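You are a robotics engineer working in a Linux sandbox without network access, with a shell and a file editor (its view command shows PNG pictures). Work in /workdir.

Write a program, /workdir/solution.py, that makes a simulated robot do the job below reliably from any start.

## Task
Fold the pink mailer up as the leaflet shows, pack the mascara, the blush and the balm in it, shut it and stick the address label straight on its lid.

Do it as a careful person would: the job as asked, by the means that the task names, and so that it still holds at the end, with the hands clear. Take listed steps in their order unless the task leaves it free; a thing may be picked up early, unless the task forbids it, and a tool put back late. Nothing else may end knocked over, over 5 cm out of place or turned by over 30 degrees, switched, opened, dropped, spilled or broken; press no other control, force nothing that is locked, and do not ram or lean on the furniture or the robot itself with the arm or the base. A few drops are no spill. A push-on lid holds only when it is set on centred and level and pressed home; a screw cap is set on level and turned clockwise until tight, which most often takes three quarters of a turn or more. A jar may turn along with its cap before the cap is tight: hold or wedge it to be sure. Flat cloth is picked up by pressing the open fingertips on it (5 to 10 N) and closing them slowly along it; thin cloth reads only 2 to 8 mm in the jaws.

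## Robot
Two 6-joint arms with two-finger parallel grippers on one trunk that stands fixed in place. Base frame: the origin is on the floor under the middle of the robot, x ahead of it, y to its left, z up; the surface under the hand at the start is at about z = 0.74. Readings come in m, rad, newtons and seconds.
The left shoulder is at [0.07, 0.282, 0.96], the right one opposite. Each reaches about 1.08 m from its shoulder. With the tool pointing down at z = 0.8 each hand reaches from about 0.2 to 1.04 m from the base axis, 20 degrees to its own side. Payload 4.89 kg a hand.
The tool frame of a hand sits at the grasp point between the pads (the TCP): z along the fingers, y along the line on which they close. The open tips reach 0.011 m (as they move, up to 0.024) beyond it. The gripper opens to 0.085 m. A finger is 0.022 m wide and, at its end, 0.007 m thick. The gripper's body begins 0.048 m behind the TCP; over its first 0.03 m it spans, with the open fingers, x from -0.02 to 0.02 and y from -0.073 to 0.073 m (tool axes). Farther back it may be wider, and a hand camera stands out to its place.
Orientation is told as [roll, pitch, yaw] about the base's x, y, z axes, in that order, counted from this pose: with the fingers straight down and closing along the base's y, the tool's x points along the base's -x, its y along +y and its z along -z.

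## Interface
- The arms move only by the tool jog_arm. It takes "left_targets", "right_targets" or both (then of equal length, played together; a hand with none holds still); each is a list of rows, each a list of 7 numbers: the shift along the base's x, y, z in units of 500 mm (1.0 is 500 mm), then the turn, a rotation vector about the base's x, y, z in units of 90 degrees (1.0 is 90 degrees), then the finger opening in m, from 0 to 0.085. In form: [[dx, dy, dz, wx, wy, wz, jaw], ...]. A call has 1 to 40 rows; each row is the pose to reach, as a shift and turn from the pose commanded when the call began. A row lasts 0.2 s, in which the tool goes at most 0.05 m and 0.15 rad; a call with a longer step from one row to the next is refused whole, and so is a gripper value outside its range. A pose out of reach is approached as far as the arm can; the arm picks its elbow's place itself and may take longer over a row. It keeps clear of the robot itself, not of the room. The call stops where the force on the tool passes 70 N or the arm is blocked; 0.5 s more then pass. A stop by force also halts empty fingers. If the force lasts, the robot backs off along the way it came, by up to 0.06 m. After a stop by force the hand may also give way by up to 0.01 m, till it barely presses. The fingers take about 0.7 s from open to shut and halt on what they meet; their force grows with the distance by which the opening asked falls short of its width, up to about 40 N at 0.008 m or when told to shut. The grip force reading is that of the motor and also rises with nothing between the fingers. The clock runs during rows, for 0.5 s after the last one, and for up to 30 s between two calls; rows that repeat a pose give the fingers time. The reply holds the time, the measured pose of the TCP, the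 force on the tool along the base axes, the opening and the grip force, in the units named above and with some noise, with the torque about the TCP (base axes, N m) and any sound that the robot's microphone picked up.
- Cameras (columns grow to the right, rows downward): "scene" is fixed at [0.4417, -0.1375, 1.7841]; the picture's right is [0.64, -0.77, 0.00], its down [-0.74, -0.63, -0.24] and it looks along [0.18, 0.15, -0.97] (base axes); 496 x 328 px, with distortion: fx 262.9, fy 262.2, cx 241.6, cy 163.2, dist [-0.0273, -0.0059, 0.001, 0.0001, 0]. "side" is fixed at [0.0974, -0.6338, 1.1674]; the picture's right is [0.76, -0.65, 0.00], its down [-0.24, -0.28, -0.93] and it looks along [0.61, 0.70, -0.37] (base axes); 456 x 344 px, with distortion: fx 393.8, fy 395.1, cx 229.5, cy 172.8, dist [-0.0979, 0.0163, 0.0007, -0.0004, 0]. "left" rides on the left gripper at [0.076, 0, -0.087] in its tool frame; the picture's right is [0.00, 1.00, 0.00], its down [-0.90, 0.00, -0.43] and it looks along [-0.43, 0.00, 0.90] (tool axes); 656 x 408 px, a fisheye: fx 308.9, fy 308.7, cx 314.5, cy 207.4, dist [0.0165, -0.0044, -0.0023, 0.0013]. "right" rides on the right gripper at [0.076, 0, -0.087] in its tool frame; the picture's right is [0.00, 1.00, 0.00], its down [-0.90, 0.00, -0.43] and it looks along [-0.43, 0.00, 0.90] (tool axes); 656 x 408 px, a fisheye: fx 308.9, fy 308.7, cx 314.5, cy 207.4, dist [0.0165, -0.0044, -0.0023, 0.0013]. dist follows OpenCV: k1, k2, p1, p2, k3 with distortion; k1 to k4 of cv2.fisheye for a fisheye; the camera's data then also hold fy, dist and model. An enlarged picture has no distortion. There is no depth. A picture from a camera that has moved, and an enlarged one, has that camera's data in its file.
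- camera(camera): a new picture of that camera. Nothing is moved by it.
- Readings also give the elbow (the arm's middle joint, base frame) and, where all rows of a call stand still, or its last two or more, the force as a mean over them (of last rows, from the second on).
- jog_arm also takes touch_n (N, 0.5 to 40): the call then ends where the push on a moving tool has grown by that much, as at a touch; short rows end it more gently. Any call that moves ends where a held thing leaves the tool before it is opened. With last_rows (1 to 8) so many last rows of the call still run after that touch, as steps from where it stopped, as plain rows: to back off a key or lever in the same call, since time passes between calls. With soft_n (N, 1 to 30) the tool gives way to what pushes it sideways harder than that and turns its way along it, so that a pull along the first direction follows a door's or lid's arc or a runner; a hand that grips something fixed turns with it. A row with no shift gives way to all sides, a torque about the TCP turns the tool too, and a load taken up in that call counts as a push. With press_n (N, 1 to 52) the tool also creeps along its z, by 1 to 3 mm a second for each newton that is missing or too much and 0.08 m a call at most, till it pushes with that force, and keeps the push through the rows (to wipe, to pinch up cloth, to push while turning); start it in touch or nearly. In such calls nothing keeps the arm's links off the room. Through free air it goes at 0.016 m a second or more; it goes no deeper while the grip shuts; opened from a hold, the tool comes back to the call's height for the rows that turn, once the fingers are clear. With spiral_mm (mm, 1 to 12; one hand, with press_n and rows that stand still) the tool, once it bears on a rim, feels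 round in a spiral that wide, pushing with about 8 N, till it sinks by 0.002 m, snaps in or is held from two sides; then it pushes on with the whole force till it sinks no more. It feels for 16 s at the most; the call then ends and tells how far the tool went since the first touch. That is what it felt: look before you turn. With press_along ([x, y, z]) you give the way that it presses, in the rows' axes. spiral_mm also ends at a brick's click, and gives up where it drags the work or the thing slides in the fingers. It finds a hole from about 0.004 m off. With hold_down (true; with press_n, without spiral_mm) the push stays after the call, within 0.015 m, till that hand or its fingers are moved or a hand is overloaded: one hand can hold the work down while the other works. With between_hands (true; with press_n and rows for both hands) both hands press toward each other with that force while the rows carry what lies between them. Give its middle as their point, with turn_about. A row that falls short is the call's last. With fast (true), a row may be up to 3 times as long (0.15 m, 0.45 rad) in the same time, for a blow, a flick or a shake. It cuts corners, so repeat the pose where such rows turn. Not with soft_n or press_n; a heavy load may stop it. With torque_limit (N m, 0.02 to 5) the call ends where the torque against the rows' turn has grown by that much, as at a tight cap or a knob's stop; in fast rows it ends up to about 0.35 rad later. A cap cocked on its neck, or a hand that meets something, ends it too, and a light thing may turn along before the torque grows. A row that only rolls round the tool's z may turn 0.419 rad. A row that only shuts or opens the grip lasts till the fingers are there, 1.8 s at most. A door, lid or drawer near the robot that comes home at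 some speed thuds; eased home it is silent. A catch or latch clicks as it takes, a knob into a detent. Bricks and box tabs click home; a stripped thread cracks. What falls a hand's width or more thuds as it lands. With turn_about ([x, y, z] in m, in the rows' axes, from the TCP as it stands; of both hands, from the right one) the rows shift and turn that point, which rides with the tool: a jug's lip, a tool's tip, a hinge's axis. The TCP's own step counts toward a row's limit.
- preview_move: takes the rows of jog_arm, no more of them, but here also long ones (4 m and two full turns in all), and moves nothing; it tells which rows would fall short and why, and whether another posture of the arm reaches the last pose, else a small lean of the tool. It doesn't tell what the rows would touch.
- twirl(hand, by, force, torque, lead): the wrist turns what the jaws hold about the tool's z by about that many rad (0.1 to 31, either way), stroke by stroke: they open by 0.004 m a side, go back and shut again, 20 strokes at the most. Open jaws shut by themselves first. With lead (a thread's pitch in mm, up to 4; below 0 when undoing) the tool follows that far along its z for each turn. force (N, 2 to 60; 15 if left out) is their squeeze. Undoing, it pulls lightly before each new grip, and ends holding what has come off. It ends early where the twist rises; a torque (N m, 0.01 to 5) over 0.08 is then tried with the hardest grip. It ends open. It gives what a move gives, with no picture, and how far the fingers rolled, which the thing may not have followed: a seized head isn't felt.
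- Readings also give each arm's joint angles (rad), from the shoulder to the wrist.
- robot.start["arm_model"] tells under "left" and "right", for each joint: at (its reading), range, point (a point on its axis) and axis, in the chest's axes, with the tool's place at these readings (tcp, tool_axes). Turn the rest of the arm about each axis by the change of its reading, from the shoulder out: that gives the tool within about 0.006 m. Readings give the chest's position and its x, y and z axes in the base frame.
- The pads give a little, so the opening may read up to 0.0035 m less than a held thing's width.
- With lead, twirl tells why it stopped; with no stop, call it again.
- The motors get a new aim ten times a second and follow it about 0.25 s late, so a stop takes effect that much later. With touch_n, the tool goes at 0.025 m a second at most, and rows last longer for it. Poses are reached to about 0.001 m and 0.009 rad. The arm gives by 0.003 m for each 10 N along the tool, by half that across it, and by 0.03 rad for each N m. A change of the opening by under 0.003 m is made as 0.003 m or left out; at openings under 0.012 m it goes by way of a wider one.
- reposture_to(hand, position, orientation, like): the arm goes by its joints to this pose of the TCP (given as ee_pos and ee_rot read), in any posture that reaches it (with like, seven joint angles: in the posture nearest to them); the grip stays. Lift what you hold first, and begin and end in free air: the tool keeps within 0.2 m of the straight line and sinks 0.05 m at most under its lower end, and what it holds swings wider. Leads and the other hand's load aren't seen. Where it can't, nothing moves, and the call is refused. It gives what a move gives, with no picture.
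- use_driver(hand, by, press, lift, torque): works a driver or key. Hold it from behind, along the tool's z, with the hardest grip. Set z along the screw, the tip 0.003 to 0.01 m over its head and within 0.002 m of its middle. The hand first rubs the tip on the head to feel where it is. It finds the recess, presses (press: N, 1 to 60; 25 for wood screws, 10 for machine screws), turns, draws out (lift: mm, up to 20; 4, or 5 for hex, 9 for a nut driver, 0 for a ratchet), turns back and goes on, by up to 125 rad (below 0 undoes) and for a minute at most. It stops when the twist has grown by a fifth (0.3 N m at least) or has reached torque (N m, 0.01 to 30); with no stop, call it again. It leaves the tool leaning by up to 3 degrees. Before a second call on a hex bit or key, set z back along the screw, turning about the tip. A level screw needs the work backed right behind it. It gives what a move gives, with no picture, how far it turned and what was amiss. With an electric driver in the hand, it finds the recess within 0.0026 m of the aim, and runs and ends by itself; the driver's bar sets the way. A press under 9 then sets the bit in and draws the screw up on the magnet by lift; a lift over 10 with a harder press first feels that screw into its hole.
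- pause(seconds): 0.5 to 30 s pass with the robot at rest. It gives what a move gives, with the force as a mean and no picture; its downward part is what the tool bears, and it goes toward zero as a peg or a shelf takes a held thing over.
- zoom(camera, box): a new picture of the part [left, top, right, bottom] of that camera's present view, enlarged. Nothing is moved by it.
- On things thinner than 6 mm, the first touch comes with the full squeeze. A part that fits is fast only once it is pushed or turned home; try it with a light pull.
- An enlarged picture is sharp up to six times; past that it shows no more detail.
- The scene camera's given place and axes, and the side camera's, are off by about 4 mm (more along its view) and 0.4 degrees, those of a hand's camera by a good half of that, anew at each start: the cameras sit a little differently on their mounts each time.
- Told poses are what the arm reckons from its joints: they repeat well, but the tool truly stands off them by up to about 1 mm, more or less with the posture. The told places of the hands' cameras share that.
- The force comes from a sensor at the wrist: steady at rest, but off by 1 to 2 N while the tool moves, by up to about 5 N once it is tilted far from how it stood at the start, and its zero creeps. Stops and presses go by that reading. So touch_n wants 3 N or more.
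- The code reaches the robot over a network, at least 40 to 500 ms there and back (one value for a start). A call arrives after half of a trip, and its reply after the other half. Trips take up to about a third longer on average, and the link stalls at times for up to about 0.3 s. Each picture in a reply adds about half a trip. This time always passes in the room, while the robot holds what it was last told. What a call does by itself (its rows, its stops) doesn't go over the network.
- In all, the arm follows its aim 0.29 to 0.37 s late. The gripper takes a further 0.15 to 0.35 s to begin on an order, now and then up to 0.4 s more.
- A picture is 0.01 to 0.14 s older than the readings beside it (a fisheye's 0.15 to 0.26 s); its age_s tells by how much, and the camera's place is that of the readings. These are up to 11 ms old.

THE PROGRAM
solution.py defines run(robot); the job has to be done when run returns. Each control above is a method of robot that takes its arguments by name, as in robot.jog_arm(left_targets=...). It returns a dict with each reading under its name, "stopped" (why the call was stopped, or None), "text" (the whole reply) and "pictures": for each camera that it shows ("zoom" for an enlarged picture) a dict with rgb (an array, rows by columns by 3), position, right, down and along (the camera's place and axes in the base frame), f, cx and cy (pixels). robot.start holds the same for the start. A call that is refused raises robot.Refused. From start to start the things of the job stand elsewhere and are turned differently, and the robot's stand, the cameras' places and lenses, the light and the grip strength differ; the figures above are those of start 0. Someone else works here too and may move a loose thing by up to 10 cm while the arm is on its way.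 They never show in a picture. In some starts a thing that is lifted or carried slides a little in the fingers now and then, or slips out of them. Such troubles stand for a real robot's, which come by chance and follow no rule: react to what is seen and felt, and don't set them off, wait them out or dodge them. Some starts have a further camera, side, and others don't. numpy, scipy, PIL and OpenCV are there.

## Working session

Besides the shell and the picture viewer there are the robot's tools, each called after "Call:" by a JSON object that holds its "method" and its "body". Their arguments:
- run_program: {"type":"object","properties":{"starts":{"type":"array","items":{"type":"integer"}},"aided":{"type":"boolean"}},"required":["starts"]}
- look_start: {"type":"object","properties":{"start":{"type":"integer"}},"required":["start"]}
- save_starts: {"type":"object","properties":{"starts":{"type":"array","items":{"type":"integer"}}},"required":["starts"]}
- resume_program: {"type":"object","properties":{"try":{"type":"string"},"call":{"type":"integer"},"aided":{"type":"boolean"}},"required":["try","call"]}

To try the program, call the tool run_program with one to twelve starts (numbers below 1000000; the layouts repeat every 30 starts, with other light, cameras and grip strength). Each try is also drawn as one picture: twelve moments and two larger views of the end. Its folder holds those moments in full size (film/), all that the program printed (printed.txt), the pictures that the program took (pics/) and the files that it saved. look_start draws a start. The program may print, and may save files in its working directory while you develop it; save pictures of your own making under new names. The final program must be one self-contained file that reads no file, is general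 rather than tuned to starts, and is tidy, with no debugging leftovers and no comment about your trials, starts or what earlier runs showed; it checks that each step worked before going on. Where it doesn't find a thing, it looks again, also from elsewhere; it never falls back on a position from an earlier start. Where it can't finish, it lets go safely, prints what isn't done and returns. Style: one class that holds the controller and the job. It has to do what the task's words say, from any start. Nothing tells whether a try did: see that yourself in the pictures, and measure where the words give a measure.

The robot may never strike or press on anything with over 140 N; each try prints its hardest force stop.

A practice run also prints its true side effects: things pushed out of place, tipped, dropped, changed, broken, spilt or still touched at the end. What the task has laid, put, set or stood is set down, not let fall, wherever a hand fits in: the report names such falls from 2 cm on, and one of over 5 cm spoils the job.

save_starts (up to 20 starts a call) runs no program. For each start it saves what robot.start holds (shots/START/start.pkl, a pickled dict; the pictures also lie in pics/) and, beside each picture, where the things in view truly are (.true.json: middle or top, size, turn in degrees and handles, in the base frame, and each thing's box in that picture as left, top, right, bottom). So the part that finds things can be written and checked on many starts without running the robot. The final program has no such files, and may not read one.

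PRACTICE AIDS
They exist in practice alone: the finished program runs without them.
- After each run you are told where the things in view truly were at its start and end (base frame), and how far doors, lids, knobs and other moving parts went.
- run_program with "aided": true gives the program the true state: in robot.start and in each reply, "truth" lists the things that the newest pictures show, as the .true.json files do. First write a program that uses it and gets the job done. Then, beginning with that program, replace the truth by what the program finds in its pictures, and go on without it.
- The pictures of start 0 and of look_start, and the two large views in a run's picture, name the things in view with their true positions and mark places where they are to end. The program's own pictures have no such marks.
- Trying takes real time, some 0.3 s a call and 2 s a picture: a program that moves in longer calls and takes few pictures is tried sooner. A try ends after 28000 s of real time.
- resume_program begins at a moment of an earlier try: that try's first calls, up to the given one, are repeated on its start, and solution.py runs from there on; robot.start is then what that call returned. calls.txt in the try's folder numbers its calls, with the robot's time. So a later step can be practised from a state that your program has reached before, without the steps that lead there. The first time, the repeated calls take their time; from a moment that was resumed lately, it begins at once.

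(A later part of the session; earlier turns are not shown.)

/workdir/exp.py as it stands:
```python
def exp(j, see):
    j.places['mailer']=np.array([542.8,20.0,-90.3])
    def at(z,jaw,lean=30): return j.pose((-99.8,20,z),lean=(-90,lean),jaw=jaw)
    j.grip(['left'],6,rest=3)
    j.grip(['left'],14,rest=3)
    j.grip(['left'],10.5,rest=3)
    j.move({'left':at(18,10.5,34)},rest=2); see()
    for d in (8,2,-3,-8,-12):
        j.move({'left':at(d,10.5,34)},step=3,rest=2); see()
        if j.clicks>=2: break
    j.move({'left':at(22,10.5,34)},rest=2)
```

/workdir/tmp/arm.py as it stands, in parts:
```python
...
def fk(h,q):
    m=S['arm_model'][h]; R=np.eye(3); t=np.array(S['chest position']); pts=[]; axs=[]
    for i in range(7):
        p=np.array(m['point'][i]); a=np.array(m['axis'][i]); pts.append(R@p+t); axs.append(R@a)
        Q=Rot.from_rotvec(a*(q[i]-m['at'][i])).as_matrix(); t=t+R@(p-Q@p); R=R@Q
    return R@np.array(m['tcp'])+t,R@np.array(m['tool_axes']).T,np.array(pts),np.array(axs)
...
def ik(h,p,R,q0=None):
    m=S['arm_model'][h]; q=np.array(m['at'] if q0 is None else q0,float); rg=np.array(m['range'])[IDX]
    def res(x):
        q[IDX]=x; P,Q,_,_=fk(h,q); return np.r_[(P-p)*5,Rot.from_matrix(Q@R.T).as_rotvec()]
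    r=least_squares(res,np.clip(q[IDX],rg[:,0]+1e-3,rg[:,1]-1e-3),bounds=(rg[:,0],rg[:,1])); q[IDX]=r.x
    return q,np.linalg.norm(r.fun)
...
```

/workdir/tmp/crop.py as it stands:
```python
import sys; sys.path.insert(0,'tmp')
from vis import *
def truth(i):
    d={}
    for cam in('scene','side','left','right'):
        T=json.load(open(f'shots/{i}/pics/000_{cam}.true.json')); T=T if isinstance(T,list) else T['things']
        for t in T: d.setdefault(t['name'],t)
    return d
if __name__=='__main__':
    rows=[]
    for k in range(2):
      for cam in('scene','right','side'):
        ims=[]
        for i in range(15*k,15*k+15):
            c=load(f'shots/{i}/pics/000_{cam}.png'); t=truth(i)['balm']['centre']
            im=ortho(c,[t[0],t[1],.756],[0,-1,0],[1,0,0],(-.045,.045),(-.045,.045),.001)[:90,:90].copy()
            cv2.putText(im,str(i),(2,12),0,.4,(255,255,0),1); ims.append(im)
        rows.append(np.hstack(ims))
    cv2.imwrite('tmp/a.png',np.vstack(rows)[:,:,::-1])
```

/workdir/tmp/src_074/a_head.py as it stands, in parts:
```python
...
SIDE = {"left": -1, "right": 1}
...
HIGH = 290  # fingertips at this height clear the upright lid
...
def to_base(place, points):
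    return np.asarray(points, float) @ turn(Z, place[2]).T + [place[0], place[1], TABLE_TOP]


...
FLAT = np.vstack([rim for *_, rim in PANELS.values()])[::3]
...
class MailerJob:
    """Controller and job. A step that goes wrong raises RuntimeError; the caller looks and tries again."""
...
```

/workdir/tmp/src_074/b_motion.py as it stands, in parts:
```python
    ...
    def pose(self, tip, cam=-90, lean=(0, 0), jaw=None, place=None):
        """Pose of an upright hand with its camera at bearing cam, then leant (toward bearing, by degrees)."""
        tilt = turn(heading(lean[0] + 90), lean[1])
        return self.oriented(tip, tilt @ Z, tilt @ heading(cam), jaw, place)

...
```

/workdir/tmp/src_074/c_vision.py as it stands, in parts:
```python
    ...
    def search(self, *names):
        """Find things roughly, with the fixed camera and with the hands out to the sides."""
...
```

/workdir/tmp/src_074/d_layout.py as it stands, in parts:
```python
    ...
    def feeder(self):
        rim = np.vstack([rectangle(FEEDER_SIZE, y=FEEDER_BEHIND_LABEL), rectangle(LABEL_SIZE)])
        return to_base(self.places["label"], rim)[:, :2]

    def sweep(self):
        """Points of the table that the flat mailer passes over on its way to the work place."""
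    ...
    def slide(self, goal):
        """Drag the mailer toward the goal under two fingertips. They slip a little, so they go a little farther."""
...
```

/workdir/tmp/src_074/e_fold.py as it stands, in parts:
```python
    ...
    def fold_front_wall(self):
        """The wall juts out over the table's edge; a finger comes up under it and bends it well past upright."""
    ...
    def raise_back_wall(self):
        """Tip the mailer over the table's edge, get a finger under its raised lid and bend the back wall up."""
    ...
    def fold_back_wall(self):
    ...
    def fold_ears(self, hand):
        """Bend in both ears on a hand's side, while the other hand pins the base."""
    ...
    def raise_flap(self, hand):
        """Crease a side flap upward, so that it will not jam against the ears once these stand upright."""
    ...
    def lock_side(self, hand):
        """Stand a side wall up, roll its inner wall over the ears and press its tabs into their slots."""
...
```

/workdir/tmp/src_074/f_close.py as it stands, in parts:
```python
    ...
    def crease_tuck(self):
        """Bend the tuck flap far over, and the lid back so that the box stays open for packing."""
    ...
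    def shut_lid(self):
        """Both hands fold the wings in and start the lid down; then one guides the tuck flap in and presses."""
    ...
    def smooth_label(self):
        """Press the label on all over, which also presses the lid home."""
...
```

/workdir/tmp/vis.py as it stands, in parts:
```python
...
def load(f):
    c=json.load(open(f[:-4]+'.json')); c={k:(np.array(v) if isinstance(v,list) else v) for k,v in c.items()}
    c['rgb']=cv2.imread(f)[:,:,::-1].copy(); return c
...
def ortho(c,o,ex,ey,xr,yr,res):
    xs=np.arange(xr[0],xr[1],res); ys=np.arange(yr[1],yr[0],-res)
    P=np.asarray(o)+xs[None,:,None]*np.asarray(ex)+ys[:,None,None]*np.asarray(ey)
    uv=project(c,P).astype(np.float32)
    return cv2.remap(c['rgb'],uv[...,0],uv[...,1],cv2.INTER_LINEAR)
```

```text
truly, parts that move: pink mailer right inner wall turns from 90 (shut) to 0 (open) degrees: 0 at the start, 0 to 109.3 on the way, 91.5 at the end; pink mailer right wall top turns from 90 (shut) to 0 (open) degrees: 0 at the start, -0.1 to 99.4 on the way, 87.9 at the end; pink mailer right back ear turns from 90 (shut) to 0 (open) degrees: 0 at the start, -0.9 to 134.1 on the way, 89.5 at the end; pink mailer right outer wall turns from 90 (shut) to 0 (open) degrees: 0 at the start, 0 to 90.4 on the way, 89.6 at the end; pink mailer left inner wall turns from 90 (shut) to 0 (open) degrees: 0 at the start, 0 to 109.7 on the way, 92.2 at the end; pink mailer left wall top turns from 90 (shut) to 0 (open) degrees: 0 at the start, 0 to 90.5 on the way, 87.1 at the end; pink mailer left outer wall turns from 90 (shut) to 0 (open) degrees: 0 at the start, 0 to 102.2 on the way, 89.6 at the end; pink mailer left back ear turns from 90 (shut) to 0 (open) degrees: 0 at the start, -0.8 to 137.8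 on the way, 89.5 at the end
calls 301 t=661 real 878s M637,18,-90 Tflap=88 LWtop=87 LIwall=92 RWtop=88

start 28: the program ran to its end; ended at 832 s after 377 calls; force stops 0; side effects: none; picture: runs/074_start28/film.png
truly, at the start (base frame, m): pink mailer middle [0.612, 0.021, 0.741], turned -58.0 degrees; mascara middle [0.826, 0.363, 0.749], turned 111.0 degrees; pink mailer inside top [0.615, 0.023, 0.743], turned -58.0 degrees; blush middle [0.582, 0.291, 0.748], turned -34.0 degrees; balm middle [0.482, -0.326, 0.748], turned 8.0 degrees; address label middle [0.579, -0.341, 0.815], turned -112.0 degrees; label feeder middle [0.612, -0.354, 0.777], turned -112.0 degrees; pink mailer right front ear middle [0.602, -0.136, 0.741], turned to -0.0 degrees (shut 90.0, open 0.0); pink mailer left lid wing middle [0.707, 0.217, 0.741], turned to 0.0 degrees (shut 90.0, open 0.0); pink mailer right inner wall middle [0.72, -0.152, 0.741], turned to 0.0 degrees (shut 90.0, open 0.0); pink mailer left back ear middle [0.622, 0.177, 0.741], turned to 0.0 degrees (shut 90.0, open 0.0); pink mailer right wall top middle [0.702, -0.123, 0.741], turned to 0.0 degrees (shut 90.0, open 0.0); pink mailer right outer wall middle [0.684, -0.094, 0.741], turned to 0.0 degrees (shut 90.0, open 0.0); pink mailer left inner wall middle [0.503, 0.193, 0.741], turned to 0.0 degrees (shut 90.0, open 0.0); pink mailer left wall top middle [0.521, 0.164, 0.741], turned to 0.0 degrees (shut 90.0, open 0.0); pink mailer left outer wall middle [0.54, 0.135, 0.741], turned to 0.0 degrees (shut 90.0, open 0.0)
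truly, at the end (base frame, m): pink mailer middle [0.639, 0.016, 0.741], turned -90.0 degrees; mascara middle [0.641, 0.074, 0.752], turned 180.0 degrees; pink mailer inside top [0.643, 0.016, 0.743], turned -90.0 degrees; blush middle [0.645, 0.018, 0.751], turned 0.0 degrees; balm middle [0.622, -0.041, 0.751], turned 29.0 degrees; address label middle [0.641, 0.016, 0.804], turned -90.0 degrees; pink mailer lid middle [0.64, 0.016, 0.802], turned to 91.5 degrees (shut 90.0, open 0.0); pink mailer left wall top middle [0.639, 0.116, 0.805], turned to 87.0 degrees (shut 90.0, open 0.0); pink mailer left lid wing middle [0.639, 0.108, 0.779], turned to 89.0 degrees (shut 90.0, open 0.0); pink mailer front wall middle [0.577, 0.015, 0.773], turned to 89.3 degrees (shut 90.0, open 0.0); pink mailer tuck flap middle [0.58, 0.015, 0.772], turned to 88.1 degrees (shut 90.0, open 0.0); pink mailer right wall top middle [0.64, -0.085, 0.805], turned to 89.5 degrees (shut 90.0, open 0.0); pink mailer left inner wall middle [0.639, 0.112, 0.774], turned to 92.4 degrees (shut 90.0, open 0.0); pink mailer left front ear middle [0.604, 0.115, 0.772], turned to 89.5 degrees (shut 90.0, open 0.0); pink mailer left outer wall middle [0.638, 0.119, 0.773], turned to 89.6 degrees (shut 90.0, open 0.0); pink mailer left back ear middle [0.672, 0.116, 0.771], turned to 89.5 degrees (shut 90.0, open 0.0)
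truly, parts that move: pink mailer right front ear turns from 90 (shut) to 0 (open) degrees: -0 at the start, -0.4 to 137.5 on the way, 89.5 at the end; pink mailer left lid wing turns from 90 (shut) to 0 (open) degrees: 0 at the start, 0 to 99.1 on the way, 89 at the end; pink mailer right inner wall turns from 90 (shut) to 0 (open) degrees: 0 at the start, 0 to 100.2 on the way, 89.8 at the end; pink mailer left back ear turns from 90 (shut) to 0 (open) degrees: 0 at the start, -1 to 139.3 on the way, 89.5 at the end; pink mailer right wall top turns from 90 (shut) to 0 (open) degrees: 0 at the start, -0.1 to 99.6 on the way, 89.5 at the end; pink mailer right outer wall turns from 90 (shut) to 0 (open) degrees: 0 at the start, 0 to 90.4 on the way, 89.6 at the end; pink mailer left inner wall turns from 90 (shut) to 0 (open) degrees: 0 at the start, 0 to 108.4 on the way, 92.4 at the end; pink mailer left wall top turns from 90 (shut) to 0 (open) degrees: 0 at the start, -0.2 to 98.4 on the way, 87 at the end
Could not pack the mascara: stopped in row 10 (left hand): the held thing left the tool; the commanded pose is now the measured one
calls 377 t=832 real 1012s M639,16,-90 Tflap=88 LWtop=87 LIwall=92
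```

```bash
cd /workdir && ls runs | tail -14 && sed -n '/STEP raise the back/,$p' runs/074_start18/log.txt | cut -c1-260 | head -40; grep '## edge' runs/074_*/log.txt
```

```text
072_start12
073_start9
074_start11
074_start16
074_start17
074_start18
074_start20
074_start21
074_start22
074_start23
074_start24
074_start26
074_start27
074_start28
## STEP raise the back wall call 58
59 jog_arm t=131 make_way:284<slide:727 L[-238,-5,303] F[0,0,0] w85.1 g0 R[242,5,303] F[0,0,0] w85.1 g0 | M603,51,-91 Fwall=69
60 jog_arm t=133 slide:728<bring:745 L[-125,49,150] F[0,0,0] w0.0 g32 R[125,51,150] F[0,0,0] w0.0 g33 | M603,51,-91 Fwall=69
61 jog_arm t=135 slide:729<bring:745 L[-125,49,11] F[0,0,0] w0.0 g33 R[125,52,10] F[0,0,0] w0.0 g33 | M603,51,-91 Fwall=69
62 jog_arm t=137 slide:730<bring:745 L[-125,50,3] F[-1,-2,7] w0.0 g34 R[125,52,3] F[1,-2,10] w0.0 g33 | M603,51,-91 Fwall=69
63 jog_arm t=140 slide:732<bring:745 L[-122,-46,3] F[-1,3,8] w0.0 g33 R[128,-36,3] F[1,4,11] w0.0 g31 | M520,50,-90 Fwall=69
64 jog_arm t=141 slide:733<bring:745 L[-122,-47,30] F[0,0,0] w0.0 g33 R[128,-38,30] F[0,0,0] w0.0 g32 | M519,50,-90 Fwall=69
65 jog_arm t=143 rise:278<view_mailer:504 L[-125,39,267] F[0,0,0] w0.0 g33 R[125,43,266] F[0,1,0] w0.0 g32 | M519,50,-90 Fwall=69
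66 jog_arm t=147 view_mailer:505<look:523 L[-114,50,290] F[0,0,0] w84.8 g0 R[116,50,290] F[0,0,0] w85.1 g0 | M519,50,-90 Fwall=69
## look share 0.99 at [518.9, 50.4, -90.0] err -0.1,0.4,0.0 Fwall 68/69
69 jog_arm t=151 make_way:284<raise_back_wall:788 L[-239,0,303] F[0,0,0] w84.8 g0 R[240,1,303] F[0,0,0] w85.1 g0 | M519,50,-90 Fwall=69
70 jog_arm t=155 raise_back_wall:790 L[-183,184,55] F[-1,1,1] w0.0 g25 R[3,-19,65] F[0,1,0] w0.0 g33 STOP stopped in row 14 (left hand): the arm was blocked; the commanded pose is now the measured one | M519,50,-90 Fwall=69
71 jog_arm t=157 back_off:294 R[3,-18,135] F[0,1,0] w0.0 g33 | M519,50,-90 Fwall=69
72 jog_arm t=158 back_off:294 L[-184,182,57] F[-1,1,1] w0.0 g25 STOP stopped in row 3 (left hand): the arm was blocked (forearm on something outside); the commanded pose is now th | M519,50,-90 Fwall=69
73 jog_arm t=160 rise:278<back_off:298 L[-183,181,66] F[-1,1,1] w0.0 g25 STOP stopped in row 2 (left hand): the arm was blocked; the commanded pose is now the measured one | M519,50,-90 Fwall=69
74 jog_arm t=162 rise:278<back_off:298 R[3,-19,266] F[0,0,0] w0.0 g33 | M519,50,-90 Fwall=69
75 jog_arm t=164 rise:278<view_mailer:504 L[-183,180,275] F[-1,1,0] w0.0 g25 | M519,50,-90 Fwall=69
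76 jog_arm t=170 view_mailer:505<look:523 L[-115,50,290] F[0,0,0] w85.1 g0 R[115,50,289] F[0,0,0] w85.1 g0 | M519,50,-90 Fwall=69
## look share 0.99 at [519.1, 50.2, -90.0] err 0.1,0.2,0.0 Fwall 67/69 Bwall -0/-0 LLwing 0/0
## look share 0.99 at [519.1, 50.2, -90.0] err 0.1,0.2,0.0 Fwall 67/69 Bwall -0/-0 LLwing 0/0
## STEP raise the back wall call 78
79 jog_arm t=174 make_way:284<raise_back_wall:788 L[-239,0,303] F[0,0,0] w85.1 g0 R[241,0,303] F[0,1,0] w85.1 g0 | M519,50,-90 Fwall=69
80 jog_arm t=178 raise_back_wall:790 L[-183,185,56] F[-1,1,0] w0.0 g31 R[2,-20,65] F[0,1,0] w0.0 g33 STOP stopped in row 14 (left hand): the arm was blocked; the commanded pose is now the measured one | M519,50,-90 Fwall=69
81 jog_arm t=180 back_off:294 R[3,-19,135] F[0,0,0] w0.0 g33 | M519,50,-90 Fwall=69
82 jog_arm t=182 back_off:294 L[-183,180,57] F[-1,1,1] w0.0 g32 STOP stopped in row 3 (left hand): the arm was blocked (forearm on something outside); the commanded pose is now th | M519,50,-90 Fwall=69
83 jog_arm t=183 rise:278<back_off:298 L[-184,179,74] F[-1,1,1] w0.0 g32 STOP stopped in row 3 (left hand): the arm was blocked; the commanded pose is now the measured one | M519,50,-90 Fwall=69
84 jog_arm t=184 rise:278<back_off:298 R[3,-19,266] F[0,1,0] w0.0 g33 | M519,50,-90 Fwall=69
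85 jog_arm t=186 rise:278<view_mailer:504 L[-184,179,274] F[-1,1,1] w0.0 g32 | M519,50,-90 Fwall=69
86 jog_arm t=192 view_mailer:505<look:523 L[-115,50,290] F[0,0,0] w85.1 g0 R[115,50,290] F[0,0,0] w85.1 g0 | M519,50,-90 Fwall=69
## look share 0.99 at [519.4, 50.4, -90.0] err 0.4,0.4,0.0 Fwall 67/69 Bwall -0/-0 LLwing 0/0
## look share 0.99 at [519.4, 50.4, -90.0] err 0.4,0.4,0.0 Fwall 67/69 Bwall -0/-0 LLwing 0/0
## STEP raise the back wall call 88
89 jog_arm t=197 make_way:284<raise_back_wall:788 L[-239,0,303] F[1,0,0] w85.1 g0 R[240,0,302] F[0,1,0] w85.1 g0 | M519,50,-90 Fwall=69
90 jog_arm t=201 raise_back_wall:790 L[-183,184,56] F[-1,1,1] w0.0 g32 R[3,-19,65] F[0,0,0] w0.0 g33 STOP stopped in row 14 (left hand): the arm was blocked; the commanded pose is now the measured one | M519,50,-90 Fwall=69
91 jog_arm t=203 back_off:294 R[3,-19,135] F[0,0,0] w0.0 g33 | M519,50,-90 Fwall=69
92 jog_arm t=205 back_off:294 L[-183,181,58] F[-1,1,1] w0.0 g33 STOP stopped in row 3 (left hand): the arm was blocked (forearm on something outside); the commanded pose is now th | M519,50,-90 Fwall=69
93 jog_arm t=206 rise:278<back_off:298 L[-183,179,63] F[-1,1,1] w0.0 g32 STOP stopped in row 2 (left hand): the arm was blocked (forearm on something outside); the commanded pose is now th | M519,50,-90 Fwall=69
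94 jog_arm t=207 rise:278<back_off:298 R[4,-19,265] F[0,0,0] w0.0 g33 | M519,50,-90 Fwall=69
95 jog_arm t=209 rise:278<view_mailer:504 L[-183,179,275] F[-1,1,0] w0.0 g32 | M519,50,-90 Fwall=69
96 jog_arm t=215 view_mailer:505<look:523 L[-115,50,290] F[0,0,0] w85.1 g0 R[115,50,290] F[0,1,0] w85.1 g0 | M519,50,-90 Fwall=69
runs/074_start11/log.txt:## edge 498.45592565897846 work_y 20
runs/074_start16/log.txt:## edge 449.9011917020495 work_y 20
runs/074_start17/log.txt:## edge 399.4834480060561 work_y 40
runs/074_start18/log.txt:## edge 500.11713576097975 work_y 50
runs/074_start20/log.txt:## edge 499.4391386808959 work_y 40
runs/074_start21/log.txt:## edge 399.07569650112794 work_y 20
runs/074_start22/log.txt:## edge 500.1348667257073 work_y 20
runs/074_start23/log.txt:## edge 399.55572470985015 work_y 30
runs/074_start24/log.txt:## edge 499.05337094266383 work_y 20
runs/074_start26/log.txt:## edge 450.4824074967131 work_y 20
runs/074_start27/log.txt:## edge 500.4463870142662 work_y 20
runs/074_start28/log.txt:## edge 398.8400450605703 work_y 20
```

View /workdir/runs/074_start18/film.png

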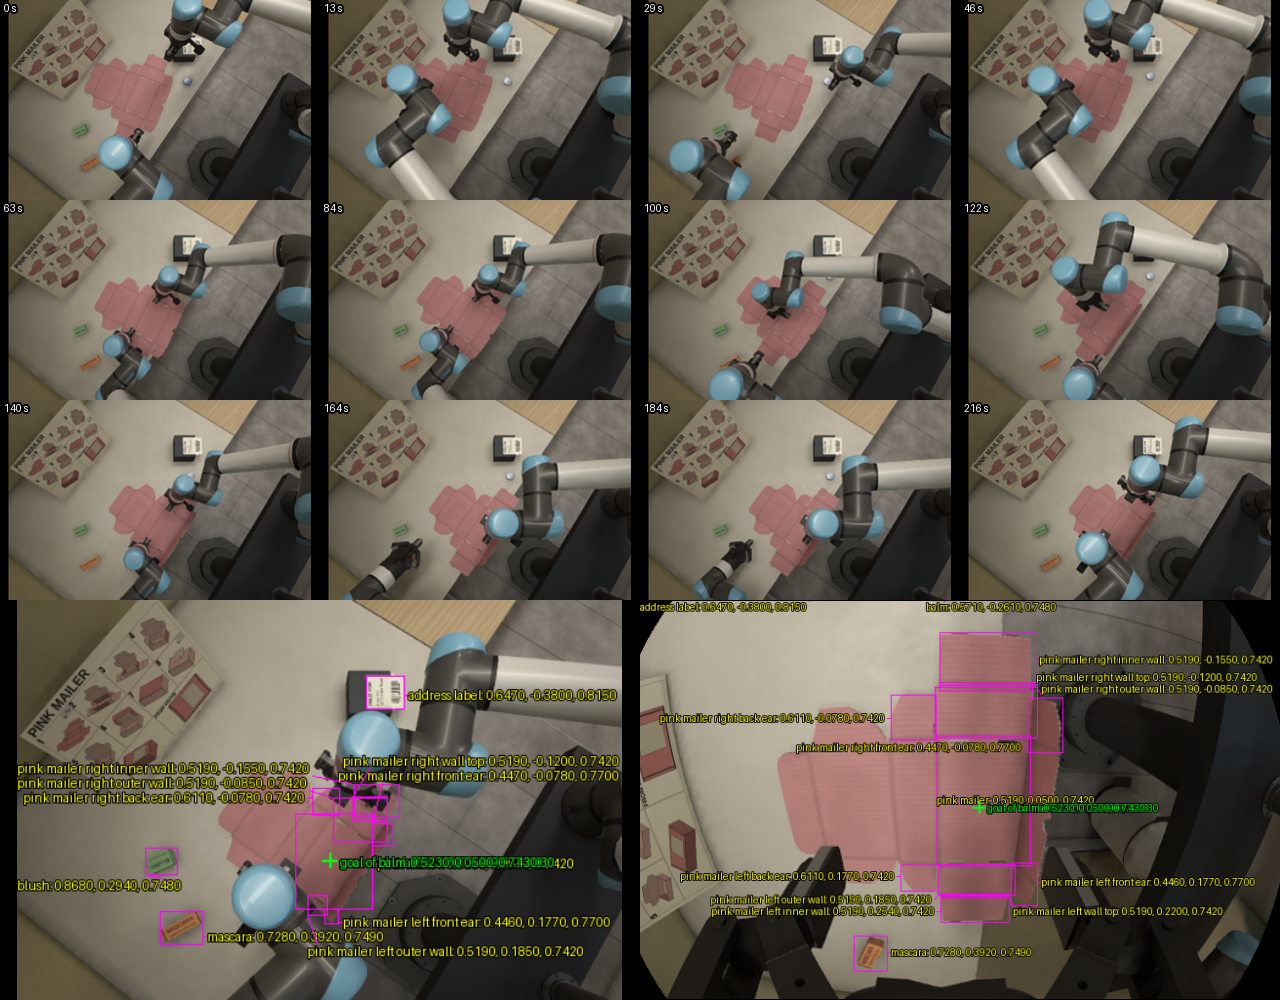

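```bash
cd /workdir && cat tmp/arm.py; ls tmp; cat tmp/x.py; sed -n 68,72p runs/074_start18/calls.txt | cut -c1-400
```

```text
import pickle,numpy as np
from scipy.spatial.transform import Rotation as Rot
from scipy.optimize import least_squares
S=pickle.load(open('/workdir/shots/0/start.pkl','rb'))
def fk(h,q):
    m=S['arm_model'][h]; R=np.eye(3); t=np.array(S['chest position']); pts=[]; axs=[]
    for i in range(7):
        p=np.array(m['point'][i]); a=np.array(m['axis'][i]); pts.append(R@p+t); axs.append(R@a)
        Q=Rot.from_rotvec(a*(q[i]-m['at'][i])).as_matrix(); t=t+R@(p-Q@p); R=R@Q
    return R@np.array(m['tcp'])+t,R@np.array(m['tool_axes']).T,np.array(pts),np.array(axs)
IDX=[0,1,3,4,5,6]
def ik(h,p,R,q0=None):
    m=S['arm_model'][h]; q=np.array(m['at'] if q0 is None else q0,float); rg=np.array(m['range'])[IDX]
    def res(x):
        q[IDX]=x; P,Q,_,_=fk(h,q); return np.r_[(P-p)*5,Rot.from_matrix(Q@R.T).as_rotvec()]
    r=least_squares(res,np.clip(q[IDX],rg[:,0]+1e-3,rg[:,1]-1e-3),bounds=(rg[:,0],rg[:,1])); q[IDX]=r.x
    return q,np.linalg.norm(r.fun)
if __name__=='__main__':
    np.set_printoptions(precision=3,suppress=True)
    for h,q in(('left',[0.45, 1.007, 0.0, 2.066, 4.398, 2.103, 0.253]),('right',[0.67, 1.025, 0.0, 1.827, 4.121, 2.318, 0.298])):
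        p,R,pts,axs=fk(h,q); print(h,p,np.degrees(np.arccos(-R[2,2]))); print(pts[3:])
a.png
arm.py
b.png
blank.png
build.py
col.py
crop.py
dev.py
e1.py
ed.py
edge.py
glare.py
lay.py
lay2.py
lg.sh
lib0.py
lock.sh
m.py
m0.png
m1.png
mont.py
o1.py
p.py
pv.py
seat.sh
src_069
src_074
t1.py
t2.py
t3.py
t4.py
t5.py
vis.py
x.py
"""x.py RUN STATECALL CALL exp.py : build an experiment that starts at CALL with the state saved at STATECALL"""
import sys,glob
run,sc,call,exp=sys.argv[1:5]
src=''.join(open(f).read() for f in sorted(glob.glob('/workdir/src/*.py')))
state=open(f'/workdir/runs/{run}/state_{sc}.pkl','rb').read()
src+=f"\nSTATE={state!r}\nFIRST=''\nLAST=''\nCALL0={call}\n"+open('/workdir/tmp/dev.py').read()+'''
def run(robot):
    spy=Spy(robot); j=spy.job=Dev(spy); st=pickle.loads(STATE)[1]
    for k in('aim','jaw'): st.pop(k)
    vars(j).update(st)
    def see(*cams):
        for c in cams: spy.camera(camera=c)
        j.say('see',spy.n,spy.folds())
    try: exp(j,see)
    except Exception: traceback.print_exc(); print(traceback.format_exc()[-600:])
'''+open(exp).read()
compile(src,'s','exec'); open('/workdir/solution.py','w').write(src)
68 147.6 s camera
69 151.3 s jog_arm
70 155.1 s jog_arm
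71 157.3 s jog_arm
72 158.5 s jog_arm
```

```bash
cd /workdir && for r in 069_start* 074_start*; do :; done; for d in runs/069_start* runs/074_start*; do echo -n "$d "; grep '## edge' $d/log.txt; done; cat tmp/vis.py; ls shots/18 shots/18/pics
```

```text
runs/069_start1 ## edge 447.99414456524266 work_y 20
runs/069_start11 ## edge 498.46416569221304 work_y 20
runs/069_start12 ## edge 449.4873708641144 work_y 30
runs/069_start15 ## edge 399.1023880651319 work_y 20
runs/069_start19 ## edge 450.47817560760484 work_y 80
runs/069_start2 ## edge 399.1135670809601 work_y 70
runs/069_start29 ## edge 448.95946426960506 work_y 20
runs/069_start4 ## edge 398.60799868155186 work_y 20
runs/069_start5 ## edge 399.526072639185 work_y 40
runs/069_start6 ## edge 499.4765266933583 work_y 30
runs/069_start7 ## edge 398.6037064491269 work_y 20
runs/069_start9 ## edge 399.9825498022925 work_y 20
runs/074_start11 ## edge 498.45592565897846 work_y 20
runs/074_start16 ## edge 449.9011917020495 work_y 20
runs/074_start17 ## edge 399.4834480060561 work_y 40
runs/074_start18 ## edge 500.11713576097975 work_y 50
runs/074_start20 ## edge 499.4391386808959 work_y 40
runs/074_start21 ## edge 399.07569650112794 work_y 20
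runs/074_start22 ## edge 500.1348667257073 work_y 20
runs/074_start23 ## edge 399.55572470985015 work_y 30
runs/074_start24 ## edge 499.05337094266383 work_y 20
runs/074_start26 ## edge 450.4824074967131 work_y 20
runs/074_start27 ## edge 500.4463870142662 work_y 20
runs/074_start28 ## edge 398.8400450605703 work_y 20
import numpy as np, cv2, json
def load(f):
    c=json.load(open(f[:-4]+'.json')); c={k:(np.array(v) if isinstance(v,list) else v) for k,v in c.items()}
    c['rgb']=cv2.imread(f)[:,:,::-1].copy(); return c
def project(c,P):
    d=P-c['position']
    x=d@c['right'];y=d@c['down'];z=d@c['along']
    m=c.get('model'); fy=c.get('fy',c['f'])
    if m=='fisheye':
        r=np.hypot(x,y); t=np.arctan2(r,z); k=c['dist']; t2=t*t
        s=t*(1+t2*(k[0]+t2*(k[1]+t2*(k[2]+t2*k[3]))))/np.maximum(r,1e-9)
        u,v=x*s,y*s
    else:
        z=np.maximum(z,1e-3);u,v=x/z,y/z
        if m=='radial':
            k1,k2,p1,p2,k3=c['dist'];r2=np.minimum(u*u+v*v,2);g=1+r2*(k1+r2*(k2+r2*k3))
            u,v=u*g+2*p1*u*v+p2*(r2+2*u*u),v*g+p1*(r2+2*v*v)+2*p2*u*v
    return np.stack([c['f']*u+c['cx'],fy*v+c['cy']],-1)
def ortho(c,o,ex,ey,xr,yr,res):
    xs=np.arange(xr[0],xr[1],res); ys=np.arange(yr[1],yr[0],-res)
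    P=np.asarray(o)+xs[None,:,None]*np.asarray(ex)+ys[:,None,None]*np.asarray(ey)
    uv=project(c,P).astype(np.float32)
    return cv2.remap(c['rgb'],uv[...,0],uv[...,1],cv2.INTER_LINEAR)
shots/18:
pics
start.pkl

shots/18/pics:
000_left.json
000_left.png
000_left.true.json
000_right.json
000_right.png
000_right.true.json
000_scene.json
000_scene.png
000_scene.true.json
000_side.json
000_side.png
000_side.true.json
```

```bash
cd /workdir && cat tmp/lay2.py | head -30; cat > tmp/wall.py <<'E'
import sys; sys.path.insert(0,'/workdir/tmp')
from vis import *
tiles=[]
for s in range(30):
    row=[]
    for cam in('scene','left'):
        c=load(f'/workdir/shots/{s}/pics/000_{cam}.png')
        im=ortho(c,(0,0,.74),(1,0,0),(0,1,0),(.35,.95),(.45,.85),.004)[:,:,::-1].copy()
        for y in(.6,.65,.7,.75):
            v=int((.85-y)/.004); cv2.line(im,(0,v),(8,v),(0,0,255),1)
        row.append(im)
    im=np.hstack(row); cv2.putText(im,str(s),(12,14),0,.5,(0,255,0),1); tiles.append(im)
cv2.imwrite('/workdir/tmp/a.png',np.vstack([np.hstack(tiles[i:i+5]) for i in range(0,30,5)]))
E
python3 tmp/wall.py
```

```text
import sys; sys.path.insert(0,'tmp')
from crop import *
ims=[]
for i in range(30):
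    c=load(f'shots/{i}/pics/000_scene.png')
    im=ortho(c,[0,0,.74],[0,-1,0],[1,0,0],(-.72,.6),(.3,1.12),.0044).copy()
    im=cv2.convertScaleAbs(im,alpha=140/np.percentile(im,70))
    cv2.putText(im,str(i),(2,14),0,.5,(255,255,0),1); ims.append(im)
cv2.imwrite('tmp/a.png',np.vstack([np.hstack(ims[i:i+5]) for i in range(0,30,5)])[:,:,::-1])
```

View /workdir/tmp/a.png

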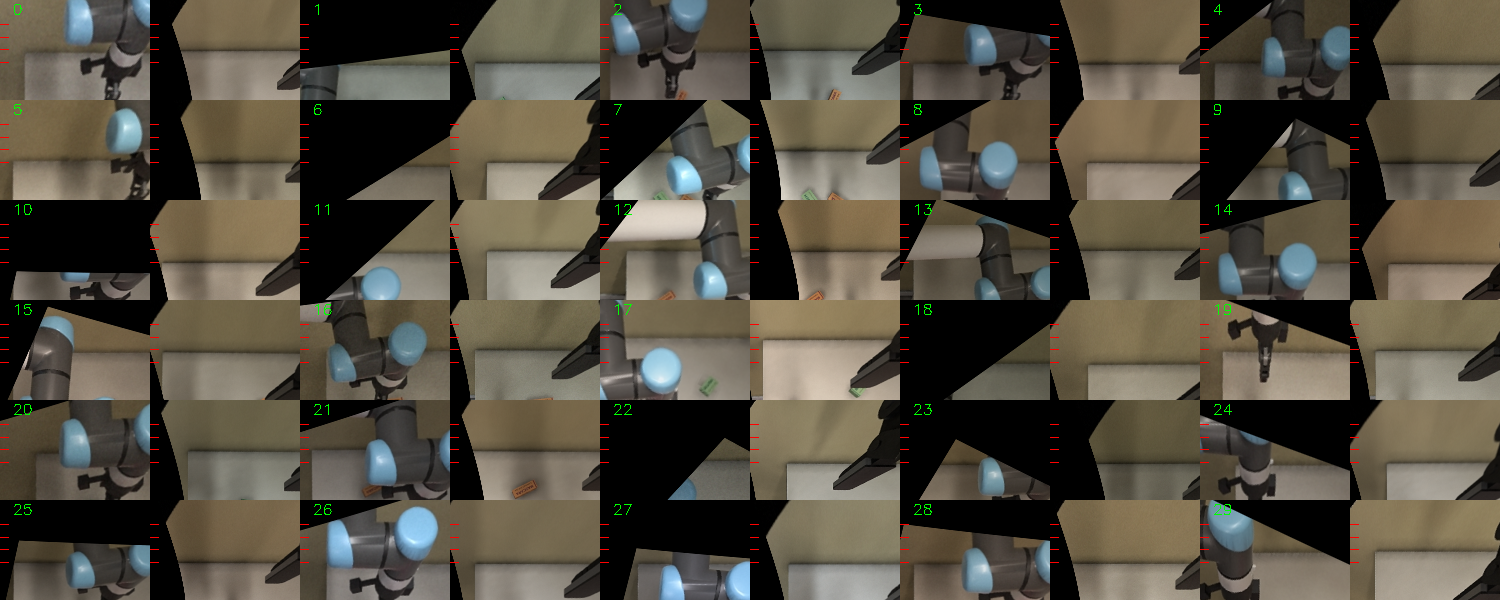

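```bash
cd /workdir && cat > tmp/dry.py <<'E'
"""dry run of the steps on an ideal robot; gives IK of all rows"""
import sys,glob; sys.path.insert(0,'/workdir/tmp')
from arm import *
exec(''.join(open(f).read() for f in sorted(glob.glob('/workdir/src/*.py'))))
import traceback
class R0: start=S; Refused=KeyError
class Dry(MailerJob):
    def __init__(s,edge,wy):
        super().__init__(R0); s.table_edge=edge; s.work_y=wy; s.rec=[]; s.places['mailer']=np.array([edge+100.,wy,-90]); s.clicks=4; s.w=0
        s.aim={h:s.pose((g*240,0,HIGH))[:2] for h,g in SIDE.items()}
    def measured(s,h): return s.aim[h] if hasattr(s,'aim') else super().measured(h)
    def load(s,h): return 13
    def width(s,h): return 9
    def fingertip(s,h): return np.zeros(3)
    def look(s): pass
    def bring(s,x,slack=1):
        s.slide(np.array([x,s.work_y,-90.])); s.places['mailer']=np.array([x,s.work_y,-90.])
    def move(s,paths,step=40,swing=.13,**k):
        paths={h:p if isinstance(p,list) else [p] for h,p in paths.items()}
        fr=[f for f in traceback.extract_stack()[::-1] if f.name not in('move','grip')][0]
        for h,rows in s.rows(paths,40,.13).items():
            for p,a,j in rows: s.rec.append((h,fr.name,fr.lineno,p,a))
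            s.aim[h]=rows[-1][:2]; s.jaw[h]=rows[-1][2]
        return False
def steps(j):
    j.fold_front_wall(); j.raise_back_wall(); j.fold_back_wall(); j.fold_ears('right'); j.fold_ears('left'); j.raise_flap('left'); j.raise_flap('right')
    j.lock_side('left'); j.lock_side('right'); j.crease_tuck(); j.shut_lid(); j.smooth_label()
def solve(j,hand):
    q=None; out=[]
    for h,n,l,p,a in j.rec:
        if h!=hand: continue
        q,e=ik(h,p/1000,a,None if q is None else q.copy()); out.append((n,l,q.copy(),e,*fk(h,q)[2:]))
    return out
if __name__=='__main__':
    np.set_printoptions(precision=3,suppress=True,linewidth=200)
    edge,wy=map(float,sys.argv[1:3]); j=Dry(edge,wy); steps(j); best={}
    for n,l,q,e,pts,axs in solve(j,'left'):
        y=pts[3:,1].max()
        if y>best.get((n,l),(0,))[0]: best[n,l]=(y,e,pts[3:],axs[3:])
    for k,v in sorted(best.items(),key=lambda kv:-kv[1][0])[:9]: print(k,round(v[0],3),round(v[1],4),v[2][:,1],v[2][1],v[3][1])
E
for a in "500 50" "500 30" "400 70" "450 80"; do echo == $a; python3 tmp/dry.py $a; done; python3 -c "
import pickle,numpy as np
S=pickle.load(open('shots/0/start.pkl','rb')); print(np.round(S['arm_model']['left']['point'],3)); print(np.round(S['arm_model']['left']['axis'],2)); print(S['arm_model']['left']['tcp'])"
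```

```text
== 500 50
('lock_side', 939) 0.548 0.0 [0.471 0.548 0.431 0.41 ] [0.391 0.548 1.024] [ 0.379 -0.925  0.   ]
('raise_back_wall', 790) 0.545 0.0 [0.482 0.545 0.421 0.366] [0.584 0.545 0.984] [ 0.244 -0.97  -0.   ]
('raise_back_wall', 801) 0.545 0.0 [0.48  0.545 0.421 0.366] [0.584 0.545 0.999] [ 0.244 -0.97  -0.   ]
('raise_flap', 885) 0.541 0.0 [0.461 0.541 0.427 0.41 ] [0.333 0.541 1.027] [ 0.427 -0.904 -0.   ]
('raise_back_wall', 795) 0.532 0.0 [0.48  0.532 0.408 0.351] [0.588 0.532 0.944] [ 0.221 -0.975  0.   ]
('rise', 278) 0.517 0.0 [0.402 0.517 0.398 0.375] [0.338 0.517 1.169] [ 0.352 -0.936  0.   ]
('make_way', 284) 0.511 0.0 [0.389 0.511 0.391 0.369] [0.343 0.511 1.257] [ 0.327 -0.945  0.   ]
('fold_ears', 842) 0.507 0.0 [0.437 0.507 0.384 0.347] [0.39  0.507 1.076] [ 0.274 -0.962  0.   ]
('fold_ears', 848) 0.502 0.0 [0.437 0.502 0.381 0.344] [0.358 0.502 1.057] [ 0.287 -0.958 -0.   ]
== 500 30
('lock_side', 939) 0.534 0.0 [0.465 0.534 0.414 0.39 ] [0.394 0.534 1.021] [ 0.341 -0.94  -0.   ]
('raise_back_wall', 790) 0.528 0.0 [0.473 0.528 0.404 0.346] [0.587 0.528 0.98 ] [ 0.214 -0.977  0.   ]
('raise_back_wall', 801) 0.528 0.0 [0.472 0.528 0.404 0.346] [0.587 0.528 0.995] [ 0.214 -0.977 -0.   ]
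('raise_flap', 885) 0.528 0.0 [0.457 0.528 0.41  0.39 ] [0.336 0.528 1.024] [ 0.385 -0.923  0.   ]
('raise_back_wall', 795) 0.516 0.0 [0.471 0.516 0.391 0.331] [0.59  0.516 0.94 ] [ 0.19  -0.982 -0.   ]
('rise', 278) 0.504 0.0 [0.404 0.504 0.383 0.355] [0.342 0.504 1.166] [ 0.307 -0.952 -0.   ]
('make_way', 284) 0.497 0.0 [0.392 0.497 0.375 0.349] [0.347 0.497 1.254] [ 0.281 -0.96  -0.   ]
('fold_ears', 842) 0.492 0.0 [0.434 0.492 0.368 0.327] [0.393 0.492 1.073] [ 0.231 -0.973 -0.   ]
('fold_ears', 848) 0.488 0.0 [0.434 0.488 0.365 0.324] [0.362 0.488 1.054] [ 0.242 -0.97   0.   ]
== 400 70
('raise_back_wall', 790) 0.555 0.0 [0.486 0.555 0.435 0.386] [0.48  0.555 0.992] [ 0.322 -0.947 -0.   ]
('raise_back_wall', 801) 0.555 0.0 [0.482 0.555 0.435 0.386] [0.48  0.555 1.007] [ 0.322 -0.947 -0.   ]
('lock_side', 939) 0.547 0.0 [0.452 0.547 0.439 0.43 ] [0.283 0.547 1.032] [ 0.519 -0.855 -0.   ]
('raise_back_wall', 795) 0.543 0.0 [0.489 0.543 0.422 0.371] [0.483 0.543 0.952] [ 0.295 -0.956 -0.   ]
('raise_flap', 885) 0.534 0.0 [0.426 0.534 0.432 0.43 ] [0.224 0.534 1.037] [ 0.599 -0.801 -0.   ]
('fold_ears', 842) 0.517 0.0 [0.429 0.517 0.398 0.367] [0.341 0.517 1.082] [ 0.348 -0.938 -0.   ]
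('rise', 278) 0.513 0.0 [0.332 0.513 0.404 0.395] [0.228 0.513 1.179] [ 0.515 -0.857 -0.   ]
('fold_ears', 848) 0.511 0.0 [0.428 0.511 0.393 0.364] [0.309 0.511 1.063] [ 0.368 -0.93  -0.   ]
('make_way', 284) 0.509 0.0 [0.326 0.509 0.397 0.389] [0.239 0.509 1.265] [ 0.476 -0.88   0.   ]
== 450 80
('raise_back_wall', 790) 0.566 0.0 [0.492 0.566 0.446 0.396] [0.53  0.566 0.991] [ 0.311 -0.951  0.   ]
('raise_back_wall', 801) 0.566 0.0 [0.489 0.566 0.446 0.396] [0.53  0.566 1.006] [ 0.311 -0.951  0.   ]
('lock_side', 939) 0.563 0.0 [0.469 0.563 0.452 0.44 ] [0.335 0.563 1.03 ] [ 0.482 -0.876 -0.   ]
('raise_back_wall', 795) 0.554 0.0 [0.493 0.554 0.433 0.381] [0.534 0.554 0.951] [ 0.287 -0.958  0.   ]
('raise_flap', 885) 0.553 0.0 [0.452 0.553 0.447 0.44 ] [0.276 0.553 1.034] [ 0.546 -0.838  0.   ]
('rise', 278) 0.53 0.0 [0.371 0.53  0.418 0.405] [0.28  0.53  1.176] [ 0.471 -0.882  0.   ]
('make_way', 284) 0.524 0.0 [0.357 0.524 0.41  0.399] [0.287 0.524 1.263] [ 0.442 -0.897 -0.   ]
('fold_ears', 842) 0.523 0.0 [0.428 0.523 0.405 0.377] [0.332 0.523 1.084] [ 0.376 -0.927  0.   ]
('fold_ears', 848) 0.517 0.0 [0.426 0.517 0.401 0.374] [0.3   0.517 1.066] [ 0.399 -0.917 -0.   ]
[[0.06  0.42  0.   ]
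 [0.07  0.282 0.   ]
 [0.07  0.282 0.   ]
 [0.198 0.423 0.402]
 [0.576 0.45  0.3  ]
 [0.585 0.323 0.3  ]
 [0.684 0.33  0.2  ]]
[[ 0.    0.   -1.  ]
 [-0.07  1.    0.  ]
 [ 0.    0.    0.  ]
 [-0.07  1.    0.  ]
 [ 0.07 -1.    0.  ]
 [ 1.    0.07 -0.  ]
 [ 0.    0.    1.  ]]
[0.6844, 0.3301, 0.0581]
```

```bash
cd /workdir && cat > tmp/wall2.py <<'E'
import sys; sys.path.insert(0,'/workdir/tmp')
from vis import *
import glob,re
for s in range(30):
    c=load(f'/workdir/shots/{s}/pics/000_left.png')
    im=ortho(c,(0,0,.74),(1,0,0),(0,1,0),(.55,.72),(.5,.8),.001).astype(float)[::-1]
    g=np.median(np.log(im[...,2]+1),axis=1); d=g[:-4]-g[4:]; i=d.argmax()
    wy=''
    for f in sorted(glob.glob(f'/workdir/runs/*_start{s}/log.txt'))[::-1]:
        t=open(f).read(); m=re.search(r'## edge (\d+).* work_y (\d+)',t); r=re.search(r'raise_back_wall.*\| (M\S+)',t.split('STEP raise the back')[-1].split('## look')[-1] if 0 else t)
        if m: wy=f"{m.group(1)} wy {m.group(2)} {r and r.group(1)} {f[14:17]}"; break
    print(s,502+i,round(d[i],2),wy)
E
python3 tmp/wall2.py
```

```text
0 647 0.68 450 wy 40 M469,40,-90 055
1 598 0.6 447 wy 20 M467,20,-90 069
2 648 0.7 399 wy 70 M418,70,-90 069
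3 594 0.59 401 wy 20 M421,20,-90 063
4 593 0.61 398 wy 20 M419,21,-90 069
5 598 0.6 399 wy 40 M418,40,-90 069
6 600 0.55 499 wy 30 M518,30,-90 069
7 646 0.65 398 wy 20 M418,19,-90 069
8 599 0.57 499 wy 20 M518,19,-90 057
9 597 0.66 399 wy 20 M419,20,-90 069
10 601 0.53 399 wy 20 M419,20,-90 057
11 646 0.6 498 wy 20 M518,19,-90 074
12 644 0.75 449 wy 30 M469,31,-90 069
13 649 0.8 399 wy 50 M419,51,-90 063
14 595 0.73 499 wy 20 M519,19,-90 063
15 641 0.52 399 wy 20 M419,20,-90 069
16 650 0.54 449 wy 20 M469,20,-90 074
17 691 0.58 399 wy 40 M419,40,-90 074
18 593 0.47 500 wy 50 M519,50,-90 074
19 648 0.6 450 wy 80 M469,79,-90 069
20 646 0.63 499 wy 40 M518,41,-90 074
21 646 0.63 399 wy 20 M419,20,-90 074
22 597 0.64 500 wy 20 M519,19,-90 074
23 596 0.74 399 wy 30 M418,30,-90 074
24 598 0.41 499 wy 20 M519,20,-90 074
25 599 0.68 399 wy 20 M420,20,-90 063
26 596 0.57 450 wy 20 M469,20,-90 074
27 595 0.52 500 wy 20 M519,21,-90 074
28 597 0.65 398 wy 20 M418,20,-90 074
29 646 0.55 448 wy 20 M468,19,-90 069
```

```bash
cd /workdir && grep '##' runs/074_start18/log.txt | head -24 | cut -c1-200; cat > tmp/t6.py <<'E'
from dry import *
import pickle,glob
for d in sorted(glob.glob('/workdir/runs/069_*')+glob.glob('/workdir/runs/074_*')+glob.glob('/workdir/runs/063_*')):
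    fs=sorted(glob.glob(d+'/state_*.pkl'),key=lambda f:int(f.split('_')[-1][:-4]))
    st=pickle.load(open(fs[1],'rb'))[1]
    j=MailerJob(R0); vars(j).update(st); f=j.feeder(); e=j.table_edge; wy=j.work_y
    gap=cKDTree(to_base(j.places['mailer'],FLAT)[:,:2]).query(f)[0].min(); o=[]
    for j.work_y in (0,20,30,40,50,60): o.append(round(j.sweep().query(f)[0].min()))
    near=f[f[:,0]<e+200,1]
    print(d[14:],round(e),wy,'feeder',np.round(j.places['label']),'gap',round(gap),'sweep',o,'hand needs',round(near.max()+290) if len(near) else None)
E
cd tmp && python3 t6.py
```

```text
## STEP find everything call 0
## spot mailer [720. -28. -75.] 0.92
## spot label [ 644. -380.  -55.] 0.7
## spot blush [864. 292. -30.] 0.92
## spot mascara [728. 388. -30.] 0.88
## spot balm [ 572. -228.  -90.] 0.93
## calib True {'scene': [0.0, 0.0, 0.0, 0.0, 0.0, 0.0], 'left': [1.12, -1.03, -2.35, 0.03, 0.16, 0.11], 'right': [2.33, 1.57, 1.85, -0.08, 0.02, -0.12]}
## spot label [ 644. -380.  -55.] 0.72
## measure label [ 3.7  1.  -0.5] 0.58
## locate label [ 647.7 -379.   -55.5] err 0.7,1.0,-0.5
## edge 500.11713576097975 work_y 50
## STEP make room for the mailer call 13
## spot balm [ 564. -228.  -90.] 0.89
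## measure balm [ 1.9 -0.1  0. ] 0.77
## locate balm [ 565.9 -228.1  -90. ] err -1.1,0.9,37.0
## look share 0.97 at [716.2, -26.0, -76.8] err 0.2,1.0,0.2
## STEP fold the front wall up call 27
## look share 0.96 at [600.7, 43.3, -81.5] err -0.3,0.3,-0.5
## look share 0.98 at [600.9, 51.6, -91.0] err -0.1,0.6,-0.0
## look share 0.99 at [602.7, 51.9, -91.2] err -0.3,0.9,-0.2 Fwall 68/69
## look share 0.99 at [602.7, 51.9, -91.2] err -0.3,0.9,-0.2 Fwall 68/69
## STEP raise the back wall call 58
## look share 0.99 at [518.9, 50.4, -90.0] err -0.1,0.4,0.0 Fwall 68/69
## look share 0.99 at [519.1, 50.2, -90.0] err 0.1,0.2,0.0 Fwall 67/69 Bwall -0/-0 LLwing 0/0
063_start13 400 50 feeder [ 581. -310.  -70.] gap 114 sweep [20, 39, 48, 57, 67, 76] hand needs 50
063_start14 499 20 feeder [ 772. -292. -107.] gap 26 sweep [16, 26, 26, 26, 26, 26] hand needs None
063_start19 451 80 feeder [ 687. -250. -110.] gap 65 sweep [1, 17, 26, 35, 45, 54] hand needs 77
063_start25 399 20 feeder [ 743. -281.  -74.] gap 14 sweep [13, 14, 14, 14, 14, 14] hand needs None
063_start29 449 20 feeder [ 740. -312.  -97.] gap 3 sweep [3, 3, 3, 3, 3, 3] hand needs None
063_start3 402 20 feeder [ 808. -312. -108.] gap 61 sweep [61, 61, 61, 61, 61, 61] hand needs None
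069_start1 448 20 feeder [ 806. -354. -103.] gap 89 sweep [84, 89, 89, 89, 89, 89] hand needs None
069_start11 498 20 feeder [ 863. -255.  -74.] gap 87 sweep [12, 28, 35, 43, 52, 60] hand needs None
069_start12 449 30 feeder [ 619. -328. -119.] gap 142 sweep [27, 47, 57, 67, 77, 87] hand needs 26
069_start15 399 20 feeder [ 701. -327.  -60.] gap 35 sweep [29, 34, 35, 35, 35, 35] hand needs None
069_start19 450 80 feeder [ 687. -250. -110.] gap 65 sweep [1, 17, 26, 35, 45, 54] hand needs 77
069_start2 399 70 feeder [ 729. -234.  -77.] gap 68 sweep [0, 0, 0, 3, 10, 19] hand needs None
069_start29 449 20 feeder [ 741. -312.  -97.] gap 3 sweep [3, 3, 3, 3, 3, 3] hand needs None
069_start4 399 20 feeder [ 713. -355.  -73.] gap 152 sweep [85, 104, 114, 123, 133, 142] hand needs None
069_start5 400 40 feeder [ 682. -283.  -86.] gap 94 sweep [0, 10, 19, 29, 38, 47] hand needs None
069_start6 499 30 feeder [ 684. -326.  -91.] gap 109 sweep [32, 52, 62, 71, 81, 91] hand needs 25
069_start7 399 20 feeder [ 653. -344.  -76.] gap 143 sweep [62, 81, 91, 101, 110, 120] hand needs -21
069_start9 400 20 feeder [ 767. -329.  -99.] gap 124 sweep [105, 122, 124, 124, 124, 124] hand needs None
074_start11 498 20 feeder [ 863. -255.  -74.] gap 87 sweep [12, 28, 35, 43, 52, 60] hand needs None
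074_start16 450 20 feeder [ 850. -272.  -78.] gap 29 sweep [29, 29, 29, 29, 29, 29] hand needs None
074_start17 399 40 feeder [ 619. -310.  -71.] gap 91 sweep [34, 52, 61, 70, 80, 89] hand needs 36
074_start18 500 50 feeder [ 648. -379.  -55.] gap 26 sweep [13, 17, 18, 20, 21, 22] hand needs 13
074_start20 499 40 feeder [ 795. -275. -117.] gap 68 sweep [0, 7, 16, 24, 34, 42] hand needs None
074_start21 399 20 feeder [ 788. -240.  -65.] gap 93 sweep [17, 32, 40, 48, 55, 63] hand needs None
074_start22 500 20 feeder [ 720. -380.  -94.] gap 204 sweep [62, 81, 91, 101, 111, 120] hand needs -32
074_start23 400 30 feeder [ 572. -328. -109.] gap 41 sweep [20, 32, 35, 38, 40, 41] hand needs 26
074_start24 499 20 feeder [ 812. -346.  -82.] gap 153 sweep [127, 139, 146, 153, 153, 153] hand needs None
074_start26 450 20 feeder [ 796. -365.  -56.] gap 69 sweep [69, 69, 69, 69, 69, 69] hand needs None
074_start27 500 20 feeder [ 787. -300.  -59.] gap 57 sweep [51, 57, 57, 57, 57, 57] hand needs None
074_start28 399 20 feeder [ 580. -342. -112.] gap 106 sweep [22, 42, 52, 62, 72, 82] hand needs 13
```

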